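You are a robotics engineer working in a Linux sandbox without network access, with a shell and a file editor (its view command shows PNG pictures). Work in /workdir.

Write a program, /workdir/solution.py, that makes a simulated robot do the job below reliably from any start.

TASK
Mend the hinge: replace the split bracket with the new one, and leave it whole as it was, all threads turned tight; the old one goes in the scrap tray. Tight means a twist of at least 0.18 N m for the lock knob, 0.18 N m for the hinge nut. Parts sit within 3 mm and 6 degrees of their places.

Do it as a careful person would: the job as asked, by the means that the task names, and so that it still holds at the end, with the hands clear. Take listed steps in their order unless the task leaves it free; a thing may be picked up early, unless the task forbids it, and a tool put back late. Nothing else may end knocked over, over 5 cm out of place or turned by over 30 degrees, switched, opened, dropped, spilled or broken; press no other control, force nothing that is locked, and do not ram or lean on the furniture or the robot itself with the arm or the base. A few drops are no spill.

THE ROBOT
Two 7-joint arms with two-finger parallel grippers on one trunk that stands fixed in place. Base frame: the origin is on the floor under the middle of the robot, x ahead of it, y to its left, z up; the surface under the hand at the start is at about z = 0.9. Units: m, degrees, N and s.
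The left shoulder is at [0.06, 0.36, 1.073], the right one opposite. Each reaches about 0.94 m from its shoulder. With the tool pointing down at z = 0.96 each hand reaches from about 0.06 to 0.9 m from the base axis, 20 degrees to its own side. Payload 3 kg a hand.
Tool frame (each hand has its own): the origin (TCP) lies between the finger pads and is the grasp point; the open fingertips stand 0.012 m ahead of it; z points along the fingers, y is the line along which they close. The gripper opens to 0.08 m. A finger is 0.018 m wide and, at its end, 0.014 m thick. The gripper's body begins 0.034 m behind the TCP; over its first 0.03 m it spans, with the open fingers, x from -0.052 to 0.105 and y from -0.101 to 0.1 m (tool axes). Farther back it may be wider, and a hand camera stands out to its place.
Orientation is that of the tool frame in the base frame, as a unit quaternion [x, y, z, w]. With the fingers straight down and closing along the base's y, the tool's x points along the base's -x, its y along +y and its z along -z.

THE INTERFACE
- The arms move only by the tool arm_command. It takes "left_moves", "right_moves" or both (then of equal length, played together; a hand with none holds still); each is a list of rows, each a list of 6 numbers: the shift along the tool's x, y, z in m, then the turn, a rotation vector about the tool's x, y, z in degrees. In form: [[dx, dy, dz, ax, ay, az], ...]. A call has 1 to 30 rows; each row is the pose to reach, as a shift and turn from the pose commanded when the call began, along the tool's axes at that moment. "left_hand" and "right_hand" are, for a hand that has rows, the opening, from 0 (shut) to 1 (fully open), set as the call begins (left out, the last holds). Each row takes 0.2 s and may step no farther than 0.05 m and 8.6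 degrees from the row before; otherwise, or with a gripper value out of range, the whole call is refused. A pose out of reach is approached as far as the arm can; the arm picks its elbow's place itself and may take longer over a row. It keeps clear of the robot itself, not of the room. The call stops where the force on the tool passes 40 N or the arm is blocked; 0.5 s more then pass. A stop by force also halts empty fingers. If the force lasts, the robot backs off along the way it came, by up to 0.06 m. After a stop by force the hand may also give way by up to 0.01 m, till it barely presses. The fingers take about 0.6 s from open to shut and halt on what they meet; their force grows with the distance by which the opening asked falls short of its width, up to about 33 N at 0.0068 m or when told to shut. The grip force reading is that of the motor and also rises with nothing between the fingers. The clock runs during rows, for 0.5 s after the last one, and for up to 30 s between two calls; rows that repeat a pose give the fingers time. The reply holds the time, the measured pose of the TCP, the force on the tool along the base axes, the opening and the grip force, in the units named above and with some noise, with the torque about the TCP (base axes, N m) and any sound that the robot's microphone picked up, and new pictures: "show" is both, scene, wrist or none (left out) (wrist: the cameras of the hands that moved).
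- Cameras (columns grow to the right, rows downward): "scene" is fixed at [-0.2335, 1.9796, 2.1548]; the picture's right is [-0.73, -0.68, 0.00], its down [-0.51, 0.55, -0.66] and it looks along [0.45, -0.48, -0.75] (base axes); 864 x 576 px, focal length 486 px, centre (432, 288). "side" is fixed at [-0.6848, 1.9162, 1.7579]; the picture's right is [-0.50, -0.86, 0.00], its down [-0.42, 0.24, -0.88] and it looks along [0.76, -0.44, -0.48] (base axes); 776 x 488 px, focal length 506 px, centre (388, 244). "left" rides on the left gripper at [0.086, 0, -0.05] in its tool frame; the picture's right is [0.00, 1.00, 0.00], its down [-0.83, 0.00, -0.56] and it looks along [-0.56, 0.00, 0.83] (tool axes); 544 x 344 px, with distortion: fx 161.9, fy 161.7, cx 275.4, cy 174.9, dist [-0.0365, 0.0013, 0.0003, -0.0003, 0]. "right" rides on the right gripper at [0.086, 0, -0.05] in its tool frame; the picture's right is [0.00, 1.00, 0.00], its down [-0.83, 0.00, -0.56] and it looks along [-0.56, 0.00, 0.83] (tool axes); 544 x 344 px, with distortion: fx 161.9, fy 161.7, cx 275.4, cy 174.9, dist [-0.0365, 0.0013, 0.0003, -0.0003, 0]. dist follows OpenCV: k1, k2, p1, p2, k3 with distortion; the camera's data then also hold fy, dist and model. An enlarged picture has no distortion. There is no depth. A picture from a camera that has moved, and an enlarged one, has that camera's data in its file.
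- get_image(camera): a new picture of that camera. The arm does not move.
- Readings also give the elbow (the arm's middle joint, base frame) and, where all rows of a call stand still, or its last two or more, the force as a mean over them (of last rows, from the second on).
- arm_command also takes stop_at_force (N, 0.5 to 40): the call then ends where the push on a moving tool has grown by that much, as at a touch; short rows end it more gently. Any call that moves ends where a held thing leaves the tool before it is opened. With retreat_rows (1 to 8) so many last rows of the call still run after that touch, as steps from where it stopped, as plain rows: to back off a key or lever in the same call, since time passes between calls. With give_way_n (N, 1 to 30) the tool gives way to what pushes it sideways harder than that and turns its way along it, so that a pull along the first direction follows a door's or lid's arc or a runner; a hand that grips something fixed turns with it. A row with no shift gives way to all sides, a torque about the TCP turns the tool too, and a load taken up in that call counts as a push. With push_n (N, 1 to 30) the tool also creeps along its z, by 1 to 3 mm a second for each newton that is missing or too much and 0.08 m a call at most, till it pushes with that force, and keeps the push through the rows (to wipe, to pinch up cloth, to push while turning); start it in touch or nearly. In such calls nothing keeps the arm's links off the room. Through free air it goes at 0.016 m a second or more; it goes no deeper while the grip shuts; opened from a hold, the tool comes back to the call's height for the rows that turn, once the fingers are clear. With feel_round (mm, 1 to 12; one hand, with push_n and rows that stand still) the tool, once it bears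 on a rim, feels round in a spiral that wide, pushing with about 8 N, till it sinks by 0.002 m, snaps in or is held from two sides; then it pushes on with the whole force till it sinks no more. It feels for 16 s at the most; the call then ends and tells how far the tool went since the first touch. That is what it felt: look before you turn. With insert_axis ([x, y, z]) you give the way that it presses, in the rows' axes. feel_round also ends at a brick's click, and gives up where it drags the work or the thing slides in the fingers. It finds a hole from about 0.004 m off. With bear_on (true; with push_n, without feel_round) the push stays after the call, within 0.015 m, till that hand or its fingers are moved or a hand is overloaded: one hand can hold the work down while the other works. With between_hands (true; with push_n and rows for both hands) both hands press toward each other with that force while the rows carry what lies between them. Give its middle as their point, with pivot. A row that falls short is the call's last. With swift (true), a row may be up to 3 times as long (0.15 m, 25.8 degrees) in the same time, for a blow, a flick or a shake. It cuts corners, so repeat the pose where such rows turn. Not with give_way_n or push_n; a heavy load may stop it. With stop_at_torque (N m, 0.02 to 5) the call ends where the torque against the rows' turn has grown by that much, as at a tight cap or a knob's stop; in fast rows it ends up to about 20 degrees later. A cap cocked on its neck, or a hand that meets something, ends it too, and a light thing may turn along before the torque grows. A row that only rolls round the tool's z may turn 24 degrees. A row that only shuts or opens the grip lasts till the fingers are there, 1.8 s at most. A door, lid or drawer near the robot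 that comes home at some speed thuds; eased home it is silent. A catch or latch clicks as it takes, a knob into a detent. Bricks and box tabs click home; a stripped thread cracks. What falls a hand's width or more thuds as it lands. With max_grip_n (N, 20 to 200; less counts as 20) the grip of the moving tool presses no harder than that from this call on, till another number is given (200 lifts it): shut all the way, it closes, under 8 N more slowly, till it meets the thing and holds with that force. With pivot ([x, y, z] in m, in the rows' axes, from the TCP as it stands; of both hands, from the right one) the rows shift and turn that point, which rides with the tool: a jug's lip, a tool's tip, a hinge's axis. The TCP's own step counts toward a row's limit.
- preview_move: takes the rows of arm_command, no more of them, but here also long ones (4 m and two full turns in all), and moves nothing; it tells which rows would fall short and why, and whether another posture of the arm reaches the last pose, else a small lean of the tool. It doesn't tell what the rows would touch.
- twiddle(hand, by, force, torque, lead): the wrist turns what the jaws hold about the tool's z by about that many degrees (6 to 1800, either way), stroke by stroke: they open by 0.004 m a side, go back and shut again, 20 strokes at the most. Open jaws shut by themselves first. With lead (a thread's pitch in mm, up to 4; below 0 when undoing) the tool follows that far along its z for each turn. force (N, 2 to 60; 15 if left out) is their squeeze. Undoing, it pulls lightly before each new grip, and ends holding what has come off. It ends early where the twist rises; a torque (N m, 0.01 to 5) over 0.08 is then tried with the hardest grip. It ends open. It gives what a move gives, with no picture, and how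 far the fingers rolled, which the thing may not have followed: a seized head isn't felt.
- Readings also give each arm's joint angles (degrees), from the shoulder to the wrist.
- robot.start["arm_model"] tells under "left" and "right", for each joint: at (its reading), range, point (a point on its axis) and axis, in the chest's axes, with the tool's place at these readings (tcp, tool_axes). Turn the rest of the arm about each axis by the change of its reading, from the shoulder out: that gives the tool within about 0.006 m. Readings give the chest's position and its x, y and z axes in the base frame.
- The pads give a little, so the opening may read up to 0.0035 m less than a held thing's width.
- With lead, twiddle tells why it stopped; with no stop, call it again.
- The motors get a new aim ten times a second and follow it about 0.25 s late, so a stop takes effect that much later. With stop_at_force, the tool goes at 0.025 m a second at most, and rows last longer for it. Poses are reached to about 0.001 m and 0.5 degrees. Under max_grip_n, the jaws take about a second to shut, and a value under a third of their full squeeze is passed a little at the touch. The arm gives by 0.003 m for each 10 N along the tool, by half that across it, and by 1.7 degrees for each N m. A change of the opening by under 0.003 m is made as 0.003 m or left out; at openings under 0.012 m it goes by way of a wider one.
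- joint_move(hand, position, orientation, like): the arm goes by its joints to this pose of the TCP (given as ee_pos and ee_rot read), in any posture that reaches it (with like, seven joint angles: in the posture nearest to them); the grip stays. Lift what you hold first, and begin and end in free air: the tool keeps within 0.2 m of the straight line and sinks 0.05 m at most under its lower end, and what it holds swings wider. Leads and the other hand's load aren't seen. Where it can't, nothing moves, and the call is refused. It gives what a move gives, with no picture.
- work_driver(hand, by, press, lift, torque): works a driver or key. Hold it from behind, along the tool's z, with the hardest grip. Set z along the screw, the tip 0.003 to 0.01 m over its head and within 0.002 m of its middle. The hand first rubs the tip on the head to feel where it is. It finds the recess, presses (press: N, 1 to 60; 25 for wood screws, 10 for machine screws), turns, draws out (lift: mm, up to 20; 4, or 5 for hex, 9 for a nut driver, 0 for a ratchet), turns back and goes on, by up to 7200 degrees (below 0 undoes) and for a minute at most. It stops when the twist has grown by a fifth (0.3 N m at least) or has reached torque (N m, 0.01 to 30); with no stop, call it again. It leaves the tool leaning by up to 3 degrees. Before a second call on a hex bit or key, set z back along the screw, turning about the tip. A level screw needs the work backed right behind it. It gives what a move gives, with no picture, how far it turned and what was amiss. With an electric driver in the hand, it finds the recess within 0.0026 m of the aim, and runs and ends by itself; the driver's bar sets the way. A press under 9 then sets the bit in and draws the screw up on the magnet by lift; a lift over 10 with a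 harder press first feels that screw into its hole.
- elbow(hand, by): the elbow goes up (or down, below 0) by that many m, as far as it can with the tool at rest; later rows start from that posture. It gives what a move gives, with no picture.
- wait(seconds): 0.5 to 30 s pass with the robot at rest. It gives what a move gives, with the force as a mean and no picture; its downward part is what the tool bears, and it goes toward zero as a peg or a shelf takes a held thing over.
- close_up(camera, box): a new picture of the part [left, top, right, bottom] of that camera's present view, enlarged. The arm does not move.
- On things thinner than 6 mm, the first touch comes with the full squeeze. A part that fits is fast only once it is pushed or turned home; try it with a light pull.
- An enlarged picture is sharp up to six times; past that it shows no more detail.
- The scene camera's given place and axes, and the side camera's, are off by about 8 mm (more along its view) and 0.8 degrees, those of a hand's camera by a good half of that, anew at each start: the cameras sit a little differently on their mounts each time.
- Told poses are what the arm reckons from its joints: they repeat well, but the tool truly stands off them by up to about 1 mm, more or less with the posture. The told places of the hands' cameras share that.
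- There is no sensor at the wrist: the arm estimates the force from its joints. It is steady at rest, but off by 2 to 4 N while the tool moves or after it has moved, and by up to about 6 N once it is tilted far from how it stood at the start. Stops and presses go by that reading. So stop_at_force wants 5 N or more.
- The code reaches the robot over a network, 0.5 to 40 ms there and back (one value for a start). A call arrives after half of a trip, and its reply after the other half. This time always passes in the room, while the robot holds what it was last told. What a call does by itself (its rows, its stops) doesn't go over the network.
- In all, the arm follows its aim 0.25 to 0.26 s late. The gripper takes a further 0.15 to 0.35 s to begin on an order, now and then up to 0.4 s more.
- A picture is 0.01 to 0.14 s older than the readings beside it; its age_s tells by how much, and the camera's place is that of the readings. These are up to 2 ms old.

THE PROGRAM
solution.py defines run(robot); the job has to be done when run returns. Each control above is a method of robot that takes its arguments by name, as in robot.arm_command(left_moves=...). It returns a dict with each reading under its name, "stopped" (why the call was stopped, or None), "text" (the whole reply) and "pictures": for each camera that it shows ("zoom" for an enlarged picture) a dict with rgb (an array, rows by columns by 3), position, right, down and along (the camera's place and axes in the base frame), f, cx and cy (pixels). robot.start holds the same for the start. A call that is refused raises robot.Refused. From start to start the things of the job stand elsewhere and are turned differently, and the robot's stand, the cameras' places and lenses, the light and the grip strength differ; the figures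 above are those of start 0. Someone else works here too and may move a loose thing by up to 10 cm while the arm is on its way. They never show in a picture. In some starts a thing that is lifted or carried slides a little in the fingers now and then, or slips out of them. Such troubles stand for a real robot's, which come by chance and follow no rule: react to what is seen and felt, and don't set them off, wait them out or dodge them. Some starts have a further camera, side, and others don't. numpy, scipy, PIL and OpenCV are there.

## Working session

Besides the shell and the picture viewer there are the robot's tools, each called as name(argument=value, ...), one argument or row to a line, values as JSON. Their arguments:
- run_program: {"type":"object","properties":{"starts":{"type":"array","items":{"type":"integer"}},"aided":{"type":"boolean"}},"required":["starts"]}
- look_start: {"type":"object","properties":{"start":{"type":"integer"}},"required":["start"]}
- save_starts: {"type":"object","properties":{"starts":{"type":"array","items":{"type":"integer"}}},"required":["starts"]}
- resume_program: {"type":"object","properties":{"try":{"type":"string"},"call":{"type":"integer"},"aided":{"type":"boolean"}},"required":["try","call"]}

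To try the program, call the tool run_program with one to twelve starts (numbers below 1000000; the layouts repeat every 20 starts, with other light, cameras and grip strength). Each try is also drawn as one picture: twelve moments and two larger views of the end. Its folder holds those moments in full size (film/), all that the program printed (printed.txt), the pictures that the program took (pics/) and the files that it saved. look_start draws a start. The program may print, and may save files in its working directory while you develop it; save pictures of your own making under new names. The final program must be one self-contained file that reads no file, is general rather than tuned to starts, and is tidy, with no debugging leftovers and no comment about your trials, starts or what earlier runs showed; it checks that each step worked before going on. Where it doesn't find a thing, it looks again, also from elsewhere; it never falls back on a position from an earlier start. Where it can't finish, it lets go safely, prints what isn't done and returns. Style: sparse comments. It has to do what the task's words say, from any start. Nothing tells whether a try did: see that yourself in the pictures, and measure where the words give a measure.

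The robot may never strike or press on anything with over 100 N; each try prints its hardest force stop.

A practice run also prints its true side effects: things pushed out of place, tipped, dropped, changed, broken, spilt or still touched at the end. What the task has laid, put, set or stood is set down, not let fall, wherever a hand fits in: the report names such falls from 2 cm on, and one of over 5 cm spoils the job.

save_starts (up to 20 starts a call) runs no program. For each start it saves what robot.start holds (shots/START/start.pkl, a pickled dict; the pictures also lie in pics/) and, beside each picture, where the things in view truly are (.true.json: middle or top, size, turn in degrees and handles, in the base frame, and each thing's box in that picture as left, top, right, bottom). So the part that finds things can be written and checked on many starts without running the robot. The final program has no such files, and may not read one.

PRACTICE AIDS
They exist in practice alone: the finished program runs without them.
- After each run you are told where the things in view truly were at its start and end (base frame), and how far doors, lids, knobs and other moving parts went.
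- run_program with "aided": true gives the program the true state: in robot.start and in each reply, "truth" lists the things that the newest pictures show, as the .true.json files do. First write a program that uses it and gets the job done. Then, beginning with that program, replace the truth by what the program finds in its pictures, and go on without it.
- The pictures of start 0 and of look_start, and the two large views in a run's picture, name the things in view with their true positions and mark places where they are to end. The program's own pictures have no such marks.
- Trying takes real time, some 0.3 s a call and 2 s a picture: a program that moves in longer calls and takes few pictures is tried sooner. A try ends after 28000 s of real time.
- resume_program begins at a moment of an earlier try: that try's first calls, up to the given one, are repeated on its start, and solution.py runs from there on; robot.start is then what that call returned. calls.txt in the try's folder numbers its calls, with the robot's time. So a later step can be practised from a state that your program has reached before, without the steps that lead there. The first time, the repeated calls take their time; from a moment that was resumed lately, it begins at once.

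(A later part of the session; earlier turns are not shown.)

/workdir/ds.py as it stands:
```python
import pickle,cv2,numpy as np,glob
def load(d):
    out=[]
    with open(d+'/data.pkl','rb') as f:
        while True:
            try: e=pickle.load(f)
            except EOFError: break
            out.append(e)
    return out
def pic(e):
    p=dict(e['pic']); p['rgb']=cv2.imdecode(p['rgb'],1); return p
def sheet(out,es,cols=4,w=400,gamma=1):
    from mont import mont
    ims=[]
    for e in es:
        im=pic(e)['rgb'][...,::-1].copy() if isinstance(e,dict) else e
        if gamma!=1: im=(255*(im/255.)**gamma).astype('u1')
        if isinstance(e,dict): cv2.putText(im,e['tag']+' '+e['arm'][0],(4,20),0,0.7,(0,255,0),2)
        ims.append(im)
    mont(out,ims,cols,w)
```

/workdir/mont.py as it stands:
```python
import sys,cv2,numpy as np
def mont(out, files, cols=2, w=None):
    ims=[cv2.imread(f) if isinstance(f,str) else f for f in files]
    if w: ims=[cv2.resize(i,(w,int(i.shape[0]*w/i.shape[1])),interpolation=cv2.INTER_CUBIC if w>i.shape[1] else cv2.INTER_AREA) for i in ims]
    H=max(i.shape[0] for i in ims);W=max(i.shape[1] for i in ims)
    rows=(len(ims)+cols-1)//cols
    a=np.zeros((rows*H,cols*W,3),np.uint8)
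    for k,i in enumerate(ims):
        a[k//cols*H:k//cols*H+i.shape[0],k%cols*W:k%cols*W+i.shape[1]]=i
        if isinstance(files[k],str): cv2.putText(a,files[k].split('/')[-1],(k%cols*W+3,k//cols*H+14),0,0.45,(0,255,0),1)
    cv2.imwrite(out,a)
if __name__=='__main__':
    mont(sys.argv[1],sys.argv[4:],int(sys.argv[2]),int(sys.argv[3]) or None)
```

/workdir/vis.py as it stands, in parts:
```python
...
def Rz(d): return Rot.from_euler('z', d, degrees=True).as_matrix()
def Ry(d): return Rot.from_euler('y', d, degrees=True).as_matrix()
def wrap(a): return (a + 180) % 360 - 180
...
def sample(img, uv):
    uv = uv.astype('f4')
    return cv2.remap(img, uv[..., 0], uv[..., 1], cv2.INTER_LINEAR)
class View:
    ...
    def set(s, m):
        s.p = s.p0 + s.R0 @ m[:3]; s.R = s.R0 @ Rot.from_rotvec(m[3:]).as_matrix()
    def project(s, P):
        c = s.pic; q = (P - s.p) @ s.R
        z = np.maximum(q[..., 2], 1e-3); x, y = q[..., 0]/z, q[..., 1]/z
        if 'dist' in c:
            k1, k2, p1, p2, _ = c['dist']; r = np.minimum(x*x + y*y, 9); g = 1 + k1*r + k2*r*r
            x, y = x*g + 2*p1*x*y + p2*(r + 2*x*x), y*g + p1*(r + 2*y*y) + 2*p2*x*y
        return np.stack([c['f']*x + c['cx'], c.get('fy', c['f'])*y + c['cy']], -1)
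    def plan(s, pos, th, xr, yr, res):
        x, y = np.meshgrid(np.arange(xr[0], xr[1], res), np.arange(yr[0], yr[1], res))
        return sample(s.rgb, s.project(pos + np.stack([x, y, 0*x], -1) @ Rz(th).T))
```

View /workdir/v/a.png

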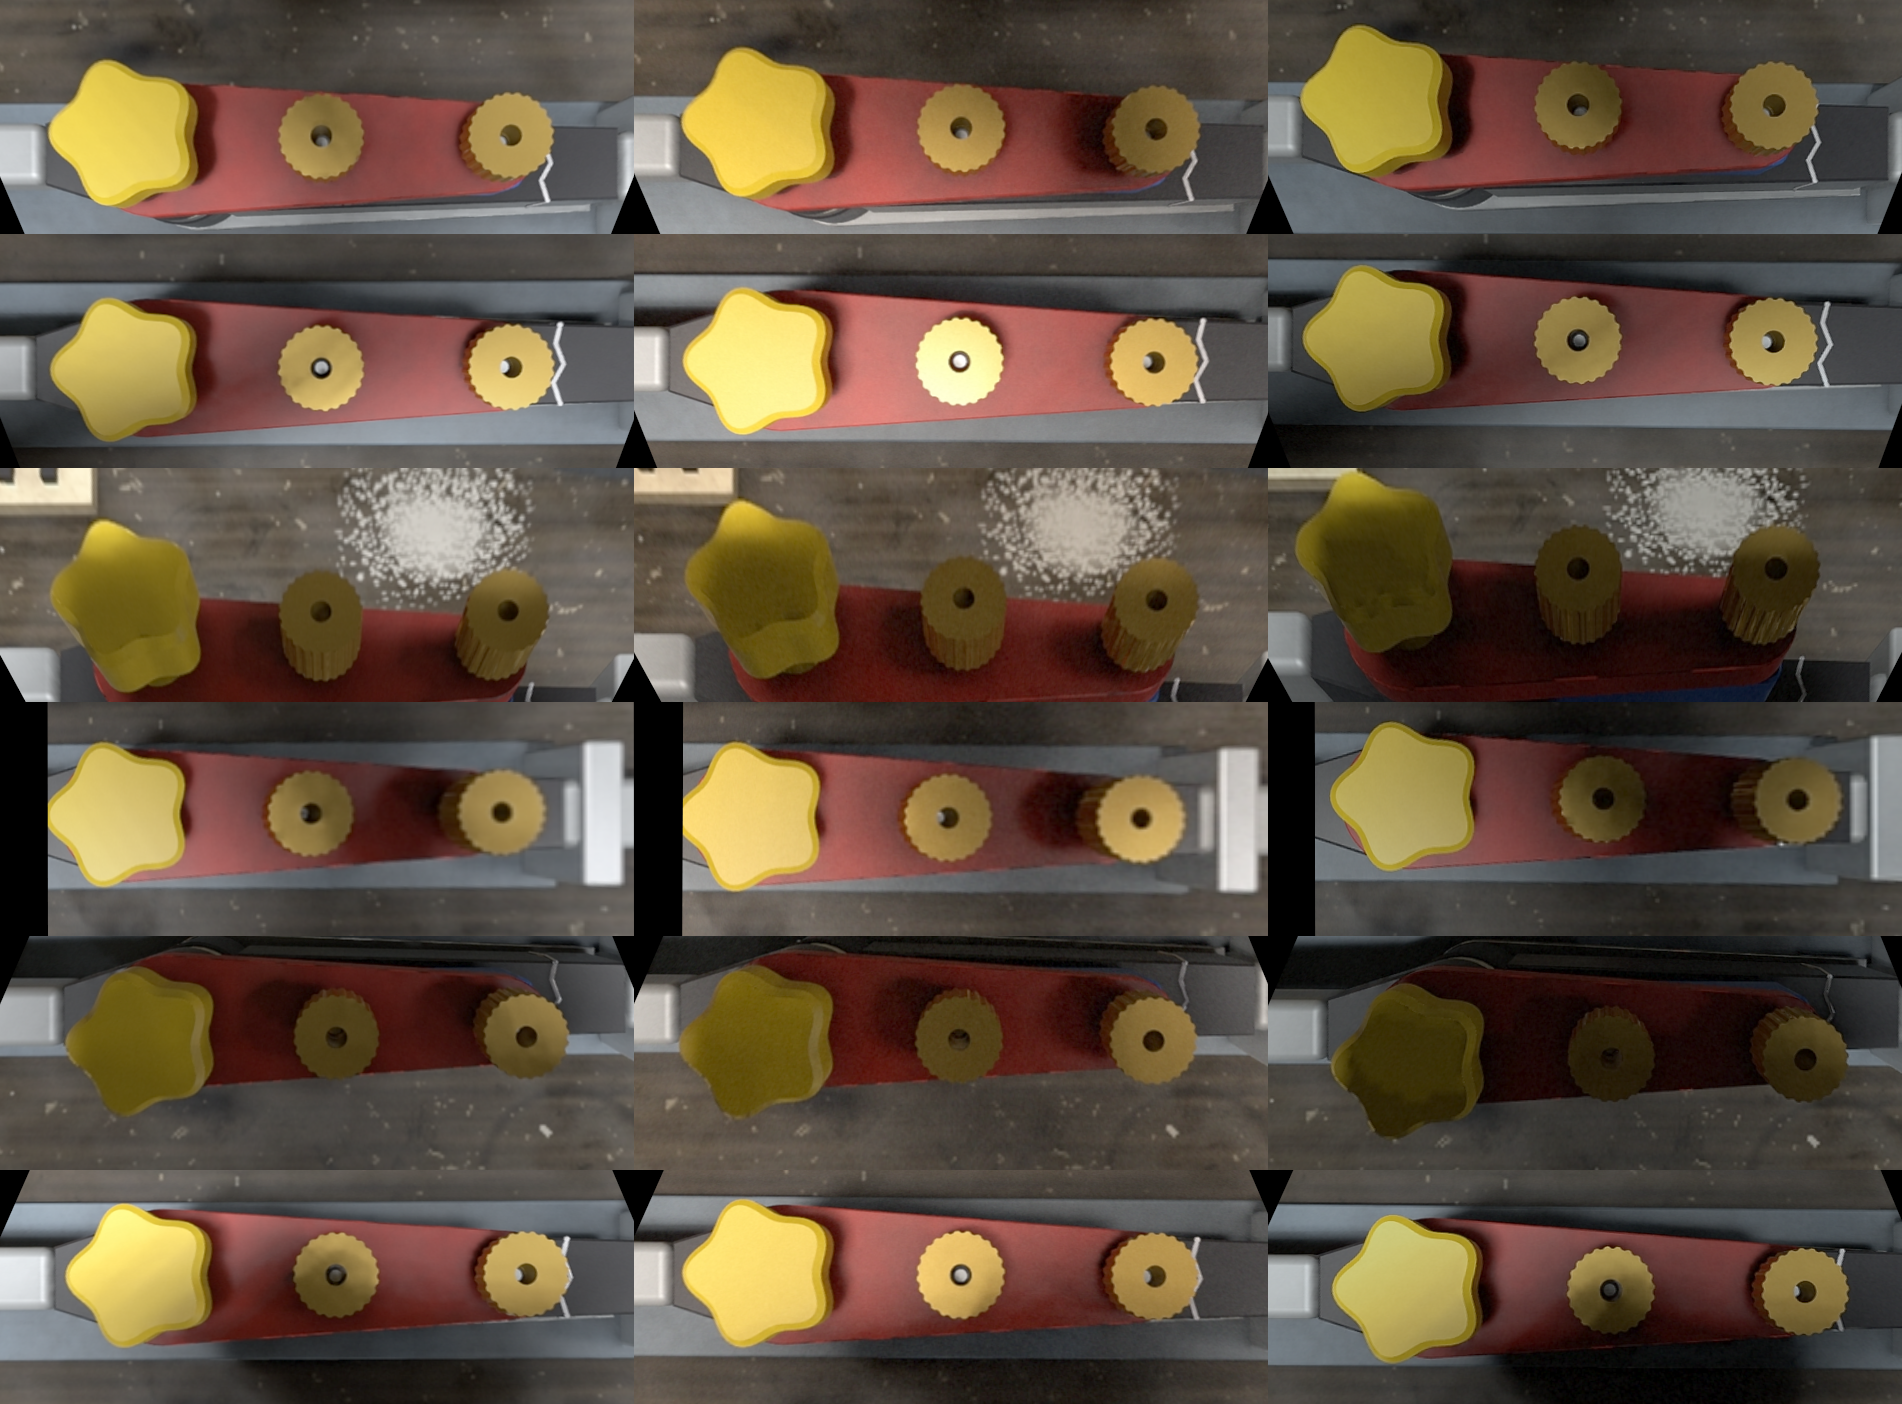

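```bash
cd /workdir; cat >> vis.py <<'E'

def edge_field(img, sigma):
    g = cv2.GaussianBlur(img, (0, 0), sigma)
    gx, gy = cv2.Sobel(g, -1, 1, 0)/8, cv2.Sobel(g, -1, 0, 1)/8
    xx, yy, xy = (gx*gx).sum(2), (gy*gy).sum(2), (gx*gy).sum(2)
    floor = (1.0 + 0.012*g.mean(2))*1.3/sigma
    norm = cv2.GaussianBlur(xx + yy, (0, 0), 2*sigma) + floor**2
    return np.dstack([xx - yy, 2*xy])/norm[..., None]

def circle(r, x=0.0, a=0, b=360):
    t = np.radians(np.linspace(a, b, 73))
    return np.c_[x + r*np.cos(t), r*np.sin(t)]

def edge(line, z, weight=1.0, foot=False):
    line = np.array(line, float)
    d = np.r_[0, np.cumsum(np.linalg.norm(np.diff(line, axis=0), axis=1))]
    at = lambda u: np.c_[np.interp(u, d, line[:, 0]), np.interp(u, d, line[:, 1])]
    n = max(int(d[-1]), 3); u = (np.arange(n) + 0.5)*d[-1]/n
    t = at(u + 0.4) - at(u - 0.4); t /= np.linalg.norm(t, axis=1, keepdims=True)
    return np.c_[at(u)/1000, np.full(n, z/1000), t, np.zeros(n), np.full(n, weight), np.full(n, foot)]

def place(E, pose):
    R = Rz(pose[3]) @ Ry(pose[4])
    return pose[:3] + E[:, :3] @ R.T, E[:, 3:6] @ R.T

def probe(v, E, pose, reach):
    if not hasattr(v, 'field'): v.field = edge_field(v.rgb, 1.2)
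    P, T = place(E, pose)
    uv = v.project(P); t = v.project(P + 1e-4*T) - uv
    n = np.c_[t[:, 1], -t[:, 0]]/np.maximum(np.linalg.norm(t, axis=1, keepdims=True), 1e-9)
    d = np.arange(-reach, reach + 0.01, 0.5)
    f = sample(v.field, uv[:, None] + d[:, None]*n[:, None])
    e = f[..., 0]*(n[:, :1]**2 - n[:, 1:]**2) + f[..., 1]*2*n[:, :1]*n[:, 1:]
    h, w = v.rgb.shape[:2]
    seen = (uv > 3).all(1) & (uv < [w - 4, h - 4]).all(1)
    seen &= (E[:, 7] == 0) | (((v.p - P)*np.cross(T, [0, 0, 1])).sum(1) > 0.15*np.linalg.norm(v.p - P, axis=1))
    return uv, n, d, e, E[:, 6]*seen

STEP = np.array([0.001, 0.001, 0.001, 1, 1])
def refine(v, E, pose, slack=(5, 5, 0, 5, 0), widths=(3, 2, 1.5, 1.2, 1, 1, 1)):
    """slack: how far (mm, degrees) x, y, z, turn and pitch are expected to be off."""
    start = np.array(pose, float); pose = start.copy()
    free = np.flatnonzero(slack); prior = np.diag(1/np.array(slack, float)[free]**2)
    for sg in widths:
        uv, n, d, e, w = probe(v, E, pose, 2.5*sg)
        k = np.maximum(e, 0)**2*np.exp(-0.5*(d/sg)**2)
        mass = k.sum(1); off = (k*d).sum(1)/(mass + 1e-6)
        J = np.array([((v.project(place(E, pose + 0.1*STEP*(np.arange(5) == i))[0]) - uv)*n).sum(1)*10 for i in free]).T
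        w = w*mass/(mass + 2)*0.2
        pose[free] += STEP[free]*np.linalg.solve(J.T @ (J*w[:, None]) + prior, J.T @ (w*1.4*off) - prior @ ((pose - start)/STEP)[free])
    _, _, d, e, w = probe(v, E, pose, 1)
    return pose, (np.clip(e.max(1), 0, 1)*w).sum()/max(w.sum(), 1e-6)

def search(v, E, pose, reach, turns, res, tint=None, face=None, keep=3):
    """Best matches of the top face's edges, within reach of pose and among the given turns."""
    top = E[:, 2].max(); S = E[(E[:, 7] == 0) & (E[:, 2] > top - 0.008)]
    mid = (S[:, :3].max(0) + S[:, :3].min(0))/2; mid[2] = np.median(S[:, 2])
    c = pose[:3] + Rz(pose[3]) @ mid
    r = int(np.linalg.norm(S[:, :2] - mid[:2], axis=1).max()/res) + 2; m = int(reach/res)
    g = np.arange(-r - m, r + m + 1)*res
    x, y = np.meshgrid(g, g); uv = v.project(c + np.dstack([x, y, 0*x]))
    img = sample(v.rgb, uv); h, w = v.rgb.shape[:2]
    inside = cv2.erode(((uv > 0).all(2) & (uv < [w - 1, h - 1]).all(2)).astype('u1'), np.ones((7, 7)))
    F = cv2.GaussianBlur(edge_field(img, 1.0)*inside[..., None], (0, 0), 0.8)
    best = np.full((2*m + 1, 2*m + 1), -9, 'f4'); turn = np.zeros_like(best)
    for a in turns:
        R = Rz(pose[3] + a); p = np.rint(((S[:, :3] - mid) @ R.T)[:, :2]/res).astype(int) + r; t = S[:, 3:6] @ R.T
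        T = np.zeros((2*r + 1, 2*r + 1, 2), 'f4')
        np.add.at(T, (p[:, 1], p[:, 0]), np.c_[t[:, 1]**2 - t[:, 0]**2, -2*t[:, 0]*t[:, 1]]*S[:, 6:7]/S[:, 6].sum())
        sc = cv2.matchTemplate(F, T, cv2.TM_CCORR)
        turn[sc > best] = pose[3] + a; best = np.maximum(best, sc)
    out = []
    for _ in range(keep):
        i, j = np.unravel_index(best.argmax(), best.shape)
        out.append((np.r_[c + [(j - m)*res, (i - m)*res, 0] - Rz(turn[i, j]) @ mid, turn[i, j], 0], best[i, j]))
        cv2.circle(best, (int(j), int(i)), 4, -9, -1)
    return out

NUT = np.vstack([edge(circle(12.6), 16), edge(circle(3.25), 16, 3)])

def calibrate(views, spots):
    """spots[i]: where the two nuts' tops seem to be in view i."""
    obs = [v.project(np.array(p)) for v, p in zip(views, spots)]
    mean = np.mean(spots, 0); d = mean[1] - mean[0]
    def miss(x):
        P = x[6:9] + np.outer([0, 0.058], [np.cos(x[9]), np.sin(x[9]), 0]); r = []
        for v, uv in zip(views, obs):
            v.set(x[:6]); r.append(((v.project(P) - uv)*((P - v.p) @ v.R[:, 2])[:, None]/v.pic['f']).ravel()/0.0003)
        return np.r_[np.concatenate(r), x[:3]/0.005, x[3:6]/0.008, (x[8] - mean[0, 2])/ZS]
    sol = least_squares(miss, np.r_[np.zeros(6), mean[0], np.arctan2(d[1], d[0])], loss='soft_l1', x_scale=0.001)
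    r = miss(sol.x)
    return sol.x, r[:-7].reshape(len(views), -1)*0.3
ZS = 0.001
E
cat > cal.py <<'E'
import ds,numpy as np,cv2,pickle,vis
from vis import *
np.set_printoptions(precision=2,suppress=True,linewidth=200)
M={}
for st in (0,1,2,3,5,7,9,12,14,15):
    D=ds.load('runs/007_start%d'%st)
    sp=[t for t in D[0]['truth'] if t['name']=='spacer block'][0]['centre']; K=np.array([sp[0],sp[1]-.087,0])
    for arm in ('right','left'):
        vs=[View(ds.pic(e)) for e in D if e['tag']=='calib' and e['arm']==arm]
        spots=[];sc=[]
        for v in vs:
            sp=[]
            for s in (.058,.116):
                c=search(v,NUT,np.r_[K+[0,s,.978],0,0],.02,[0],.0005)
                p,q=refine(v,NUT,c[0][0],(3,3,0,0,0)); sp.append(p[:3]+[0,0,.016]); sc.append(q)
            spots.append(sp)
        x,r=calibrate(vs,spots)
        M[st,arm]=x
        print(st,arm[0],'t',x[:3]*1000,'w',np.degrees(x[3:6]),'K',(x[6:9]-K-[0,.058,.994])*1000,'th %.2f'%np.degrees(x[9]),'res',np.abs(r).max(1),'sc %.2f'%min(sc))
pickle.dump(M,open('mounts.pkl','wb'))
E
time python3 cal.py
```

```text
0 r t [-0.2   2.11  6.71] w [0.14 0.06 0.07] K [-0.03  0.87  0.42] th 89.99 res [0.19 0.15 0.12 0.16 0.21 0.07] sc 0.81
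0 l t [-3.48 -3.56  3.68] w [ 0.47 -0.25  1.05] K [0.33 0.66 0.44] th 89.97 res [0.24 0.24 0.16 0.08 0.2  0.22] sc 0.77
1 r t [ 0.75 -0.75  0.97] w [-0.09 -0.02 -0.07] K [0.73 0.66 0.57] th 90.18 res [0.15 0.12 0.16 0.11 0.24 0.18] sc 0.83
1 l t [-0.69  0.11  3.01] w [ 0.49 -0.05  0.01] K [ 0.47  0.11 -0.27] th 90.00 res [0.12 0.16 0.19 0.22 0.23 0.18] sc 0.83
2 r t [-0.55 -1.87  9.38] w [-0.26 -0.14 -0.13] K [ 0.61 -0.24  0.25] th 89.87 res [0.4  0.2  0.28 0.3  0.15 0.04] sc 0.70
2 l t [-1.56 -2.11  2.81] w [ 0.57 -0.12 -0.22] K [ 0.36 -0.05  0.14] th 89.99 res [0.14 0.15 0.2  0.29 0.13 0.14] sc 0.85
3 r t [ 5.63 -2.49 -0.16] w [-0.02 -0.32 -0.04] K [ 1.11 -0.25  0.17] th 90.20 res [0.16 0.1  0.16 0.19 0.2  0.06] sc 0.77
3 l t [ 1.17 -0.36  3.2 ] w [ 0.09  0.55 -0.21] K [ 0.45 -0.21 -0.11] th 89.96 res [0.28 0.11 0.36 0.16 0.08 0.08] sc 0.88
5 r t [1.05 2.67 2.48] w [-0.31 -0.03 -0.17] K [-0.55 -0.6   0.55] th 89.90 res [0.5  0.13 0.08 0.2  0.09 0.13] sc 0.88
5 l t [ 2.8   0.71 -0.36] w [-0.15 -0.1   0.51] K [-1.61 -0.6  -0.08] th 89.61 res [0.61 0.25 0.1  0.15 0.25 0.12] sc 0.85
7 r t [-1.03  1.17 -6.49] w [ 0.3  -0.   -0.31] K [ 0.86 -0.77  0.77] th 90.10 res [0.14 0.04 0.14 0.17 0.08 0.1 ] sc 0.89
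7 l t [ 1.44 -5.23  2.84] w [ 0.2  -0.16  0.01] K [ 0.01 -1.05  0.21] th 90.03 res [0.37 0.13 0.3  0.15 0.26 0.11] sc 0.80
9 r t [2.18 5.13 0.64] w [ 0.07  0.11 -0.09] K [-0.71  0.48 -0.12] th 89.83 res [0.11 0.15 0.04 0.2  0.1  0.09] sc 0.88
9 l t [-4.83  0.9   0.17] w [ 0.24 -0.08 -0.09] K [-0.27  0.43 -0.01] th 89.83 res [0.13 0.04 0.05 0.27 0.09 0.12] sc 0.89
12 r t [ 2.22 -3.46  1.71] w [ 0.54  0.06 -0.15] K [-0.65 -0.02  0.19] th 89.98 res [0.15 0.23 0.19 0.21 0.13 0.24] sc 0.87
12 l t [-3.98 -4.69  4.43] w [ 0.24 -0.07  0.44] K [-0.33 -0.38 -0.39] th 89.84 res [0.2  0.21 0.24 0.19 0.06 0.23] sc 0.79
14 r t [-3.06 -0.66 -0.53] w [ 0.35 -0.01 -0.56] K [0.34 0.31 0.04] th 90.10 res [0.05 0.08 0.26 0.2  0.14 0.09] sc 0.86
14 l t [-1.8  -2.44 -5.43] w [ 0.24 -0.08 -0.08] K [ 0.46 -0.05 -0.46] th 90.15 res [0.17 0.09 0.2  0.19 0.21 0.15] sc 0.88
15 r t [1.09 3.7  2.58] w [ 0.34 -0.72  0.49] K [ 0.28 -0.16  0.01] th 89.52 res [0.25 0.16 0.42 0.51 0.18 0.31] sc 0.87
15 l t [-0.48 -3.53 -5.88] w [ 0.2  -0.35  0.52] K [0.05 0.15 0.74] th 90.02 res [0.19 0.3  0.26 0.11 0.12 0.01] sc 0.89
real	0m4.435s
user	0m4.456s
sys	0m0.164s
```

```bash
cd /workdir; cat > dd.py <<'E'
import ds,numpy as np,cv2,pickle
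from vis import *
M=pickle.load(open('mounts.pkl','rb'))
STS=(0,1,2,3,5,7,9,12,14,15)
DD={st:ds.load('runs/007_start%d'%st) for st in STS}
def KK(st,arm): 
    x=M[st,arm]; return np.array([x[6],x[7]-.058,0])
def view(st,e): return View(ds.pic(e),M[st,e['arm']][:6])
def grid(im,xr,yr,res,step=.01):
    im=im.copy()
    for x in np.arange(np.ceil(xr[0]/step)*step,xr[1],step):
        u=int(round((x-xr[0])/res)); cv2.line(im,(u,0),(u,8),(0,255,0)); cv2.putText(im,'%d'%round(x*1000),(u-8,20),0,.35,(0,255,0))
        for y in np.arange(np.ceil(yr[0]/step)*step,yr[1],step): cv2.circle(im,(u,int(round((y-yr[0])/res))),1,(0,255,0),-1)
    return im
E
cat > t.py <<'E'
from dd import *
from mont import mont
ims=[]
res=.000125
def avg(tags,z,xr,yr=(-.028,.028)):
    A=[]
    for st in STS:
        for tag in tags:
            es=[e for e in DD[st] if e['tag']==tag][:1]
            for e in es:
                im=view(st,e).plan(KK(st,e['arm'])+[0,0,z],90,xr,yr,res); A.append(im)
    im=np.mean(A,0); im=255*(im/np.percentile(im,99.5)).clip(0,1)**.7
    return grid(im.astype('u1')[...,::-1],xr,yr,res)
xr=(-.035,.195)
mont('v/a.png',[avg(['studs cheek','look cheek'],.978,xr),avg(['look spacer'],.970,xr),avg(['studs old'],.948,xr)],1)
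mont('v/b.png',[avg(['look handle'],.973,(-.185,.045)),avg(['studs spacer','look spacer'],.970,(-.185,.045)),avg(['studs ring'],.956,(-.185,.045))],1)
E
python3 t.py
```

```text
(no output)
```

View /workdir/v/a.png

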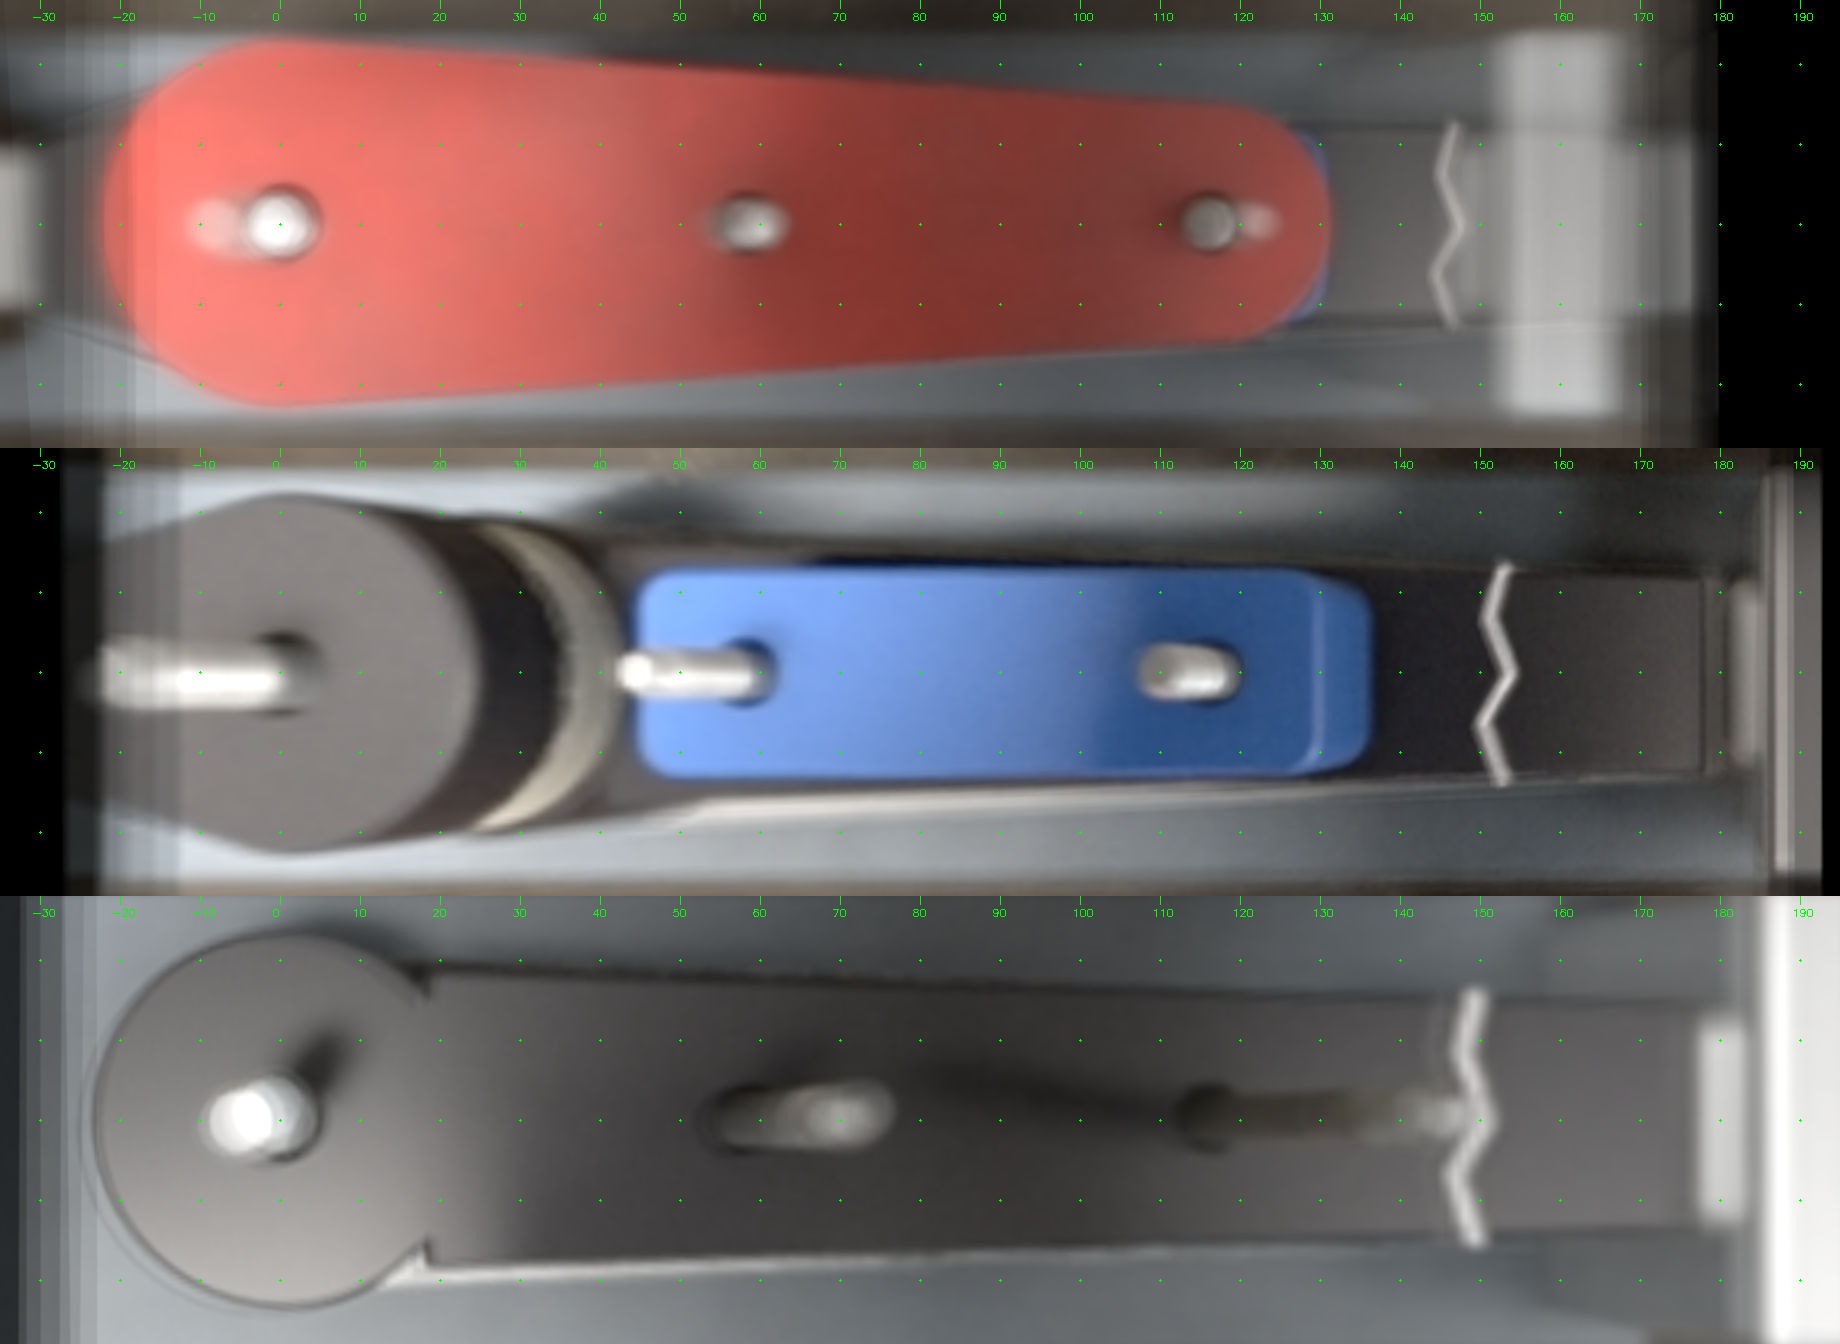

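View /workdir/v/b.png

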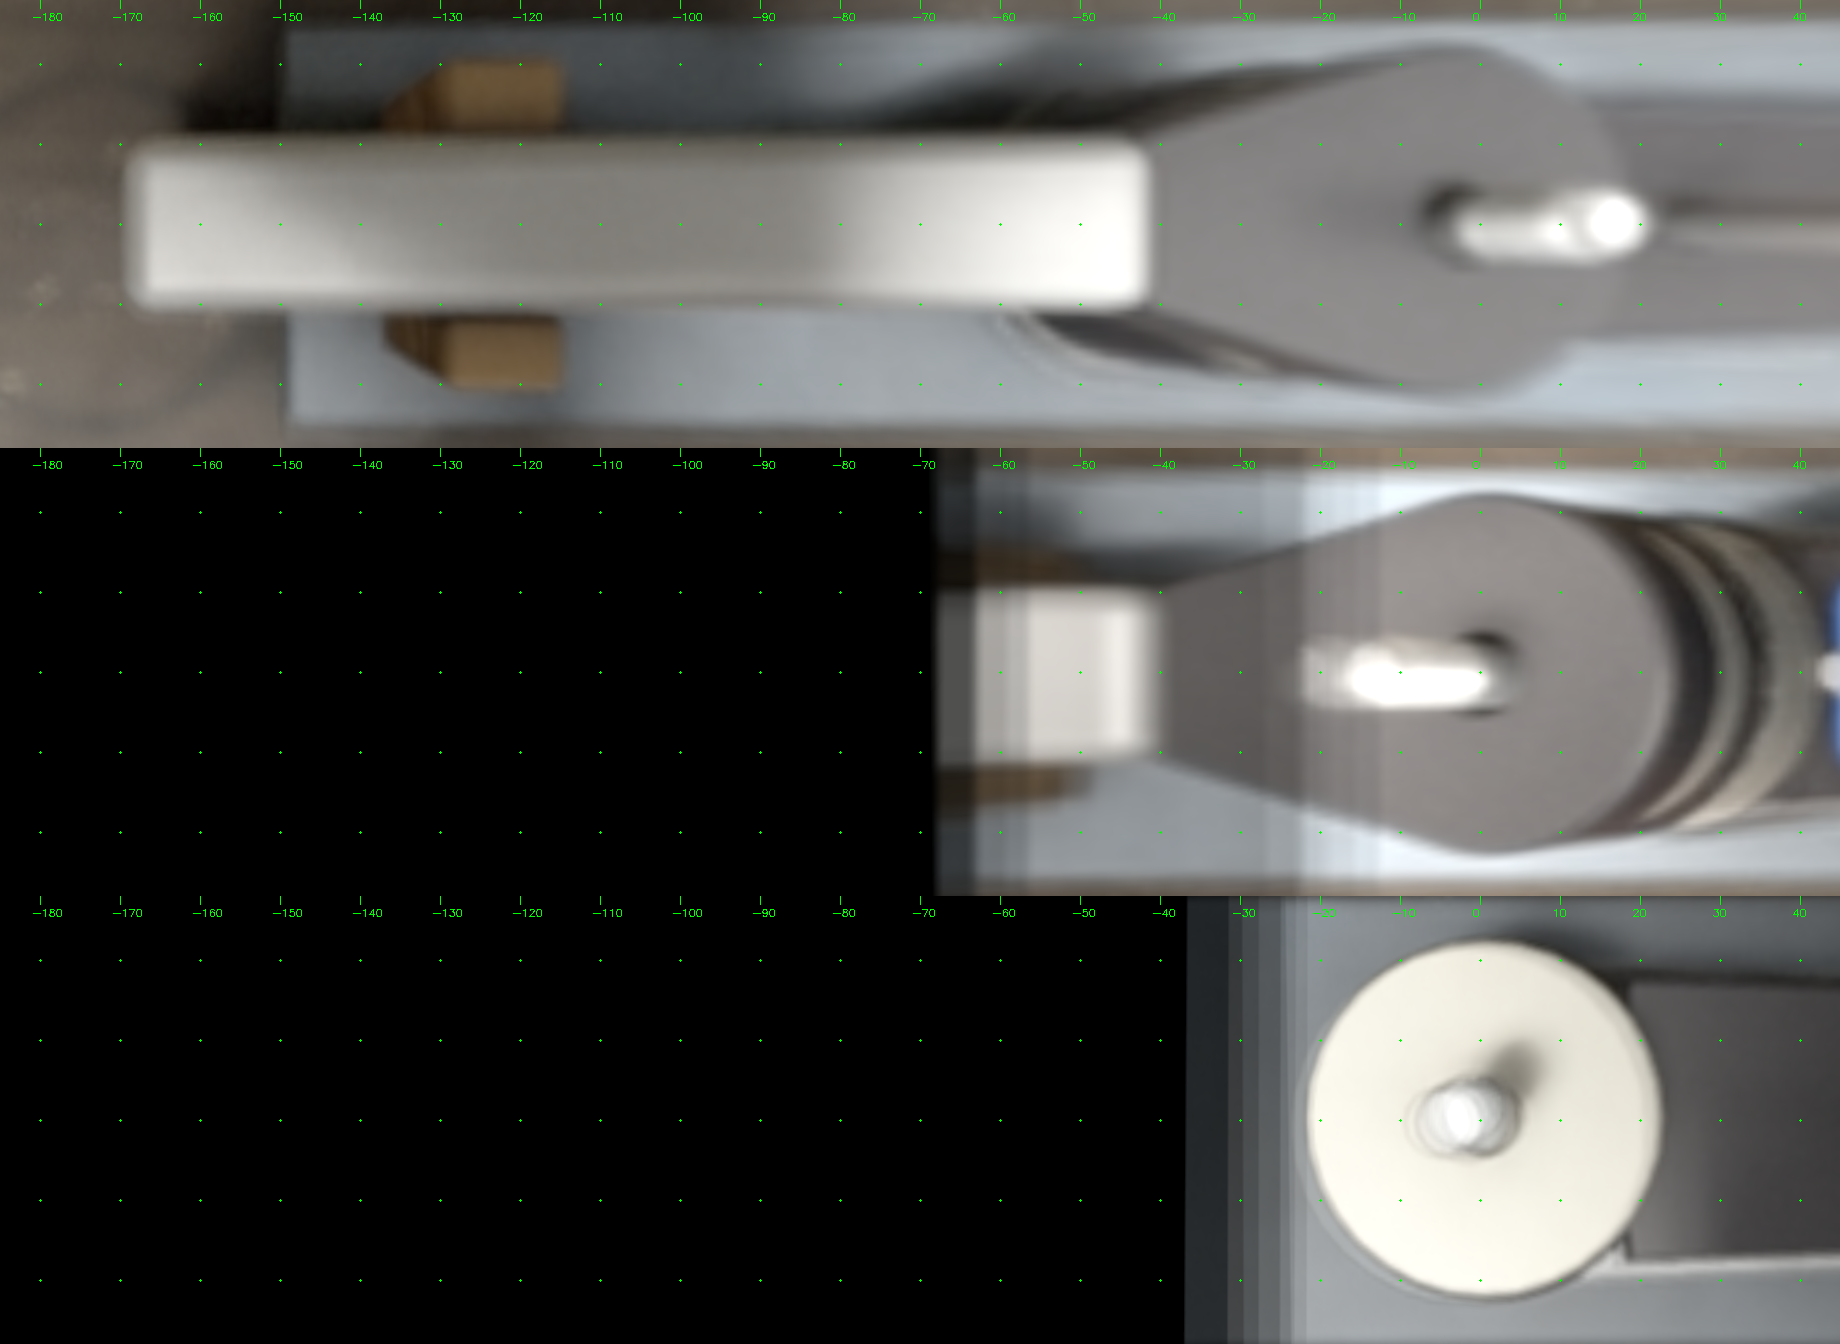

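```bash
cd /workdir; cat >> dd.py <<'E'
PT=dict(nutB=('hinge nut',0,.016),nutA=('hinge nut',0,.016),knob=('lock knob',-.0015,.023),cheek=('hinge cheek',.054,.008),spacer=('spacer block',0,.022),handle=('handle arm',-.0735,.02),ring=('friction ring',0,.008),old=('split bracket',.077,.028),new=('bracket',.077,.028))
def truth(e,k,near=None):
    c=[t for t in e['truth'] if t['name']==PT[k][0]]
    if not c: return None
    near=e['p'] if near is None else near
    c.sort(key=lambda t: np.linalg.norm(np.array(t['centre'])[:2]-near[:2]))
    t=c[0]; a=np.radians(t['yaw'])
    return np.r_[np.array(t['centre'])+[PT[k][1]*np.cos(a),PT[k][1]*np.sin(a),-PT[k][2]/2],wrap(t['yaw']+180),0]
E
cat > t.py <<'E'
from dd import *
from mont import mont
ims=[]
res=.00025;xr=(-.035,.195);yr=(-.03,.03)
for st in STS:
    for tag in ('look new','pre new'):
        for e in [e for e in DD[st] if e['tag']==tag][:1]:
            p=truth(e,'new')
            im=view(st,e).plan(p[:3]+[0,0,.028],p[3],xr,yr,res); im=255*(im/np.percentile(im,99.5)).clip(0,1)**.8
            ims.append(grid(im.astype('u1')[...,::-1],xr,yr,res))
mont('v/a.png',ims[:14],2)
ims=[]
for st in (9,15,2):
    for e in [e for e in DD[st] if e['tag']=='look knob'][-1:]+[e for e in DD[st] if e['tag']=='calib'][1:2]:
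        p=truth(e,'knob'); xr=yr=(-.03,.03)
        ims.append(grid(view(st,e).plan(p[:3]+[0,0,.023],p[3],xr,yr,.0002).astype('u1')[...,::-1],xr,yr,.0002))
mont('v/c.png',ims,6)
ims=[]
for st in (9,15,2,3):
    e=[e for e in DD[st] if e['tag']=='tray'][1]
    t=[t for t in e['truth'] if t['name']=='hinge scrap'][0]; print(t)
    xr=(-.15,.15);yr=(-.07,.07)
    ims.append(grid(view(st,e).plan(np.r_[t['top'][:2],.93],90,xr,yr,.00033).astype('u1')[...,::-1],xr,yr,.00033,.02))
mont('v/d.png',ims,2)
a,b=cv2.imread('v/c.png'),cv2.imread('v/d.png'); cv2.imwrite('v/b.png',np.vstack([a[:,:1800],b[:,:1800]]))
E
python3 t.py
```

```text
{'name': 'hinge scrap', 'top': [0.39, -0.29, 0.904], 'size': [0.244, 0.094], 'yaw': -90.0}
{'name': 'hinge scrap', 'top': [0.59, -0.44, 0.904], 'size': [0.244, 0.094], 'yaw': -90.0}
{'name': 'hinge scrap', 'top': [0.54, -0.44, 0.904], 'size': [0.244, 0.094], 'yaw': -90.0}
{'name': 'hinge scrap', 'top': [0.39, -0.34, 0.904], 'size': [0.244, 0.094], 'yaw': -90.0}
```

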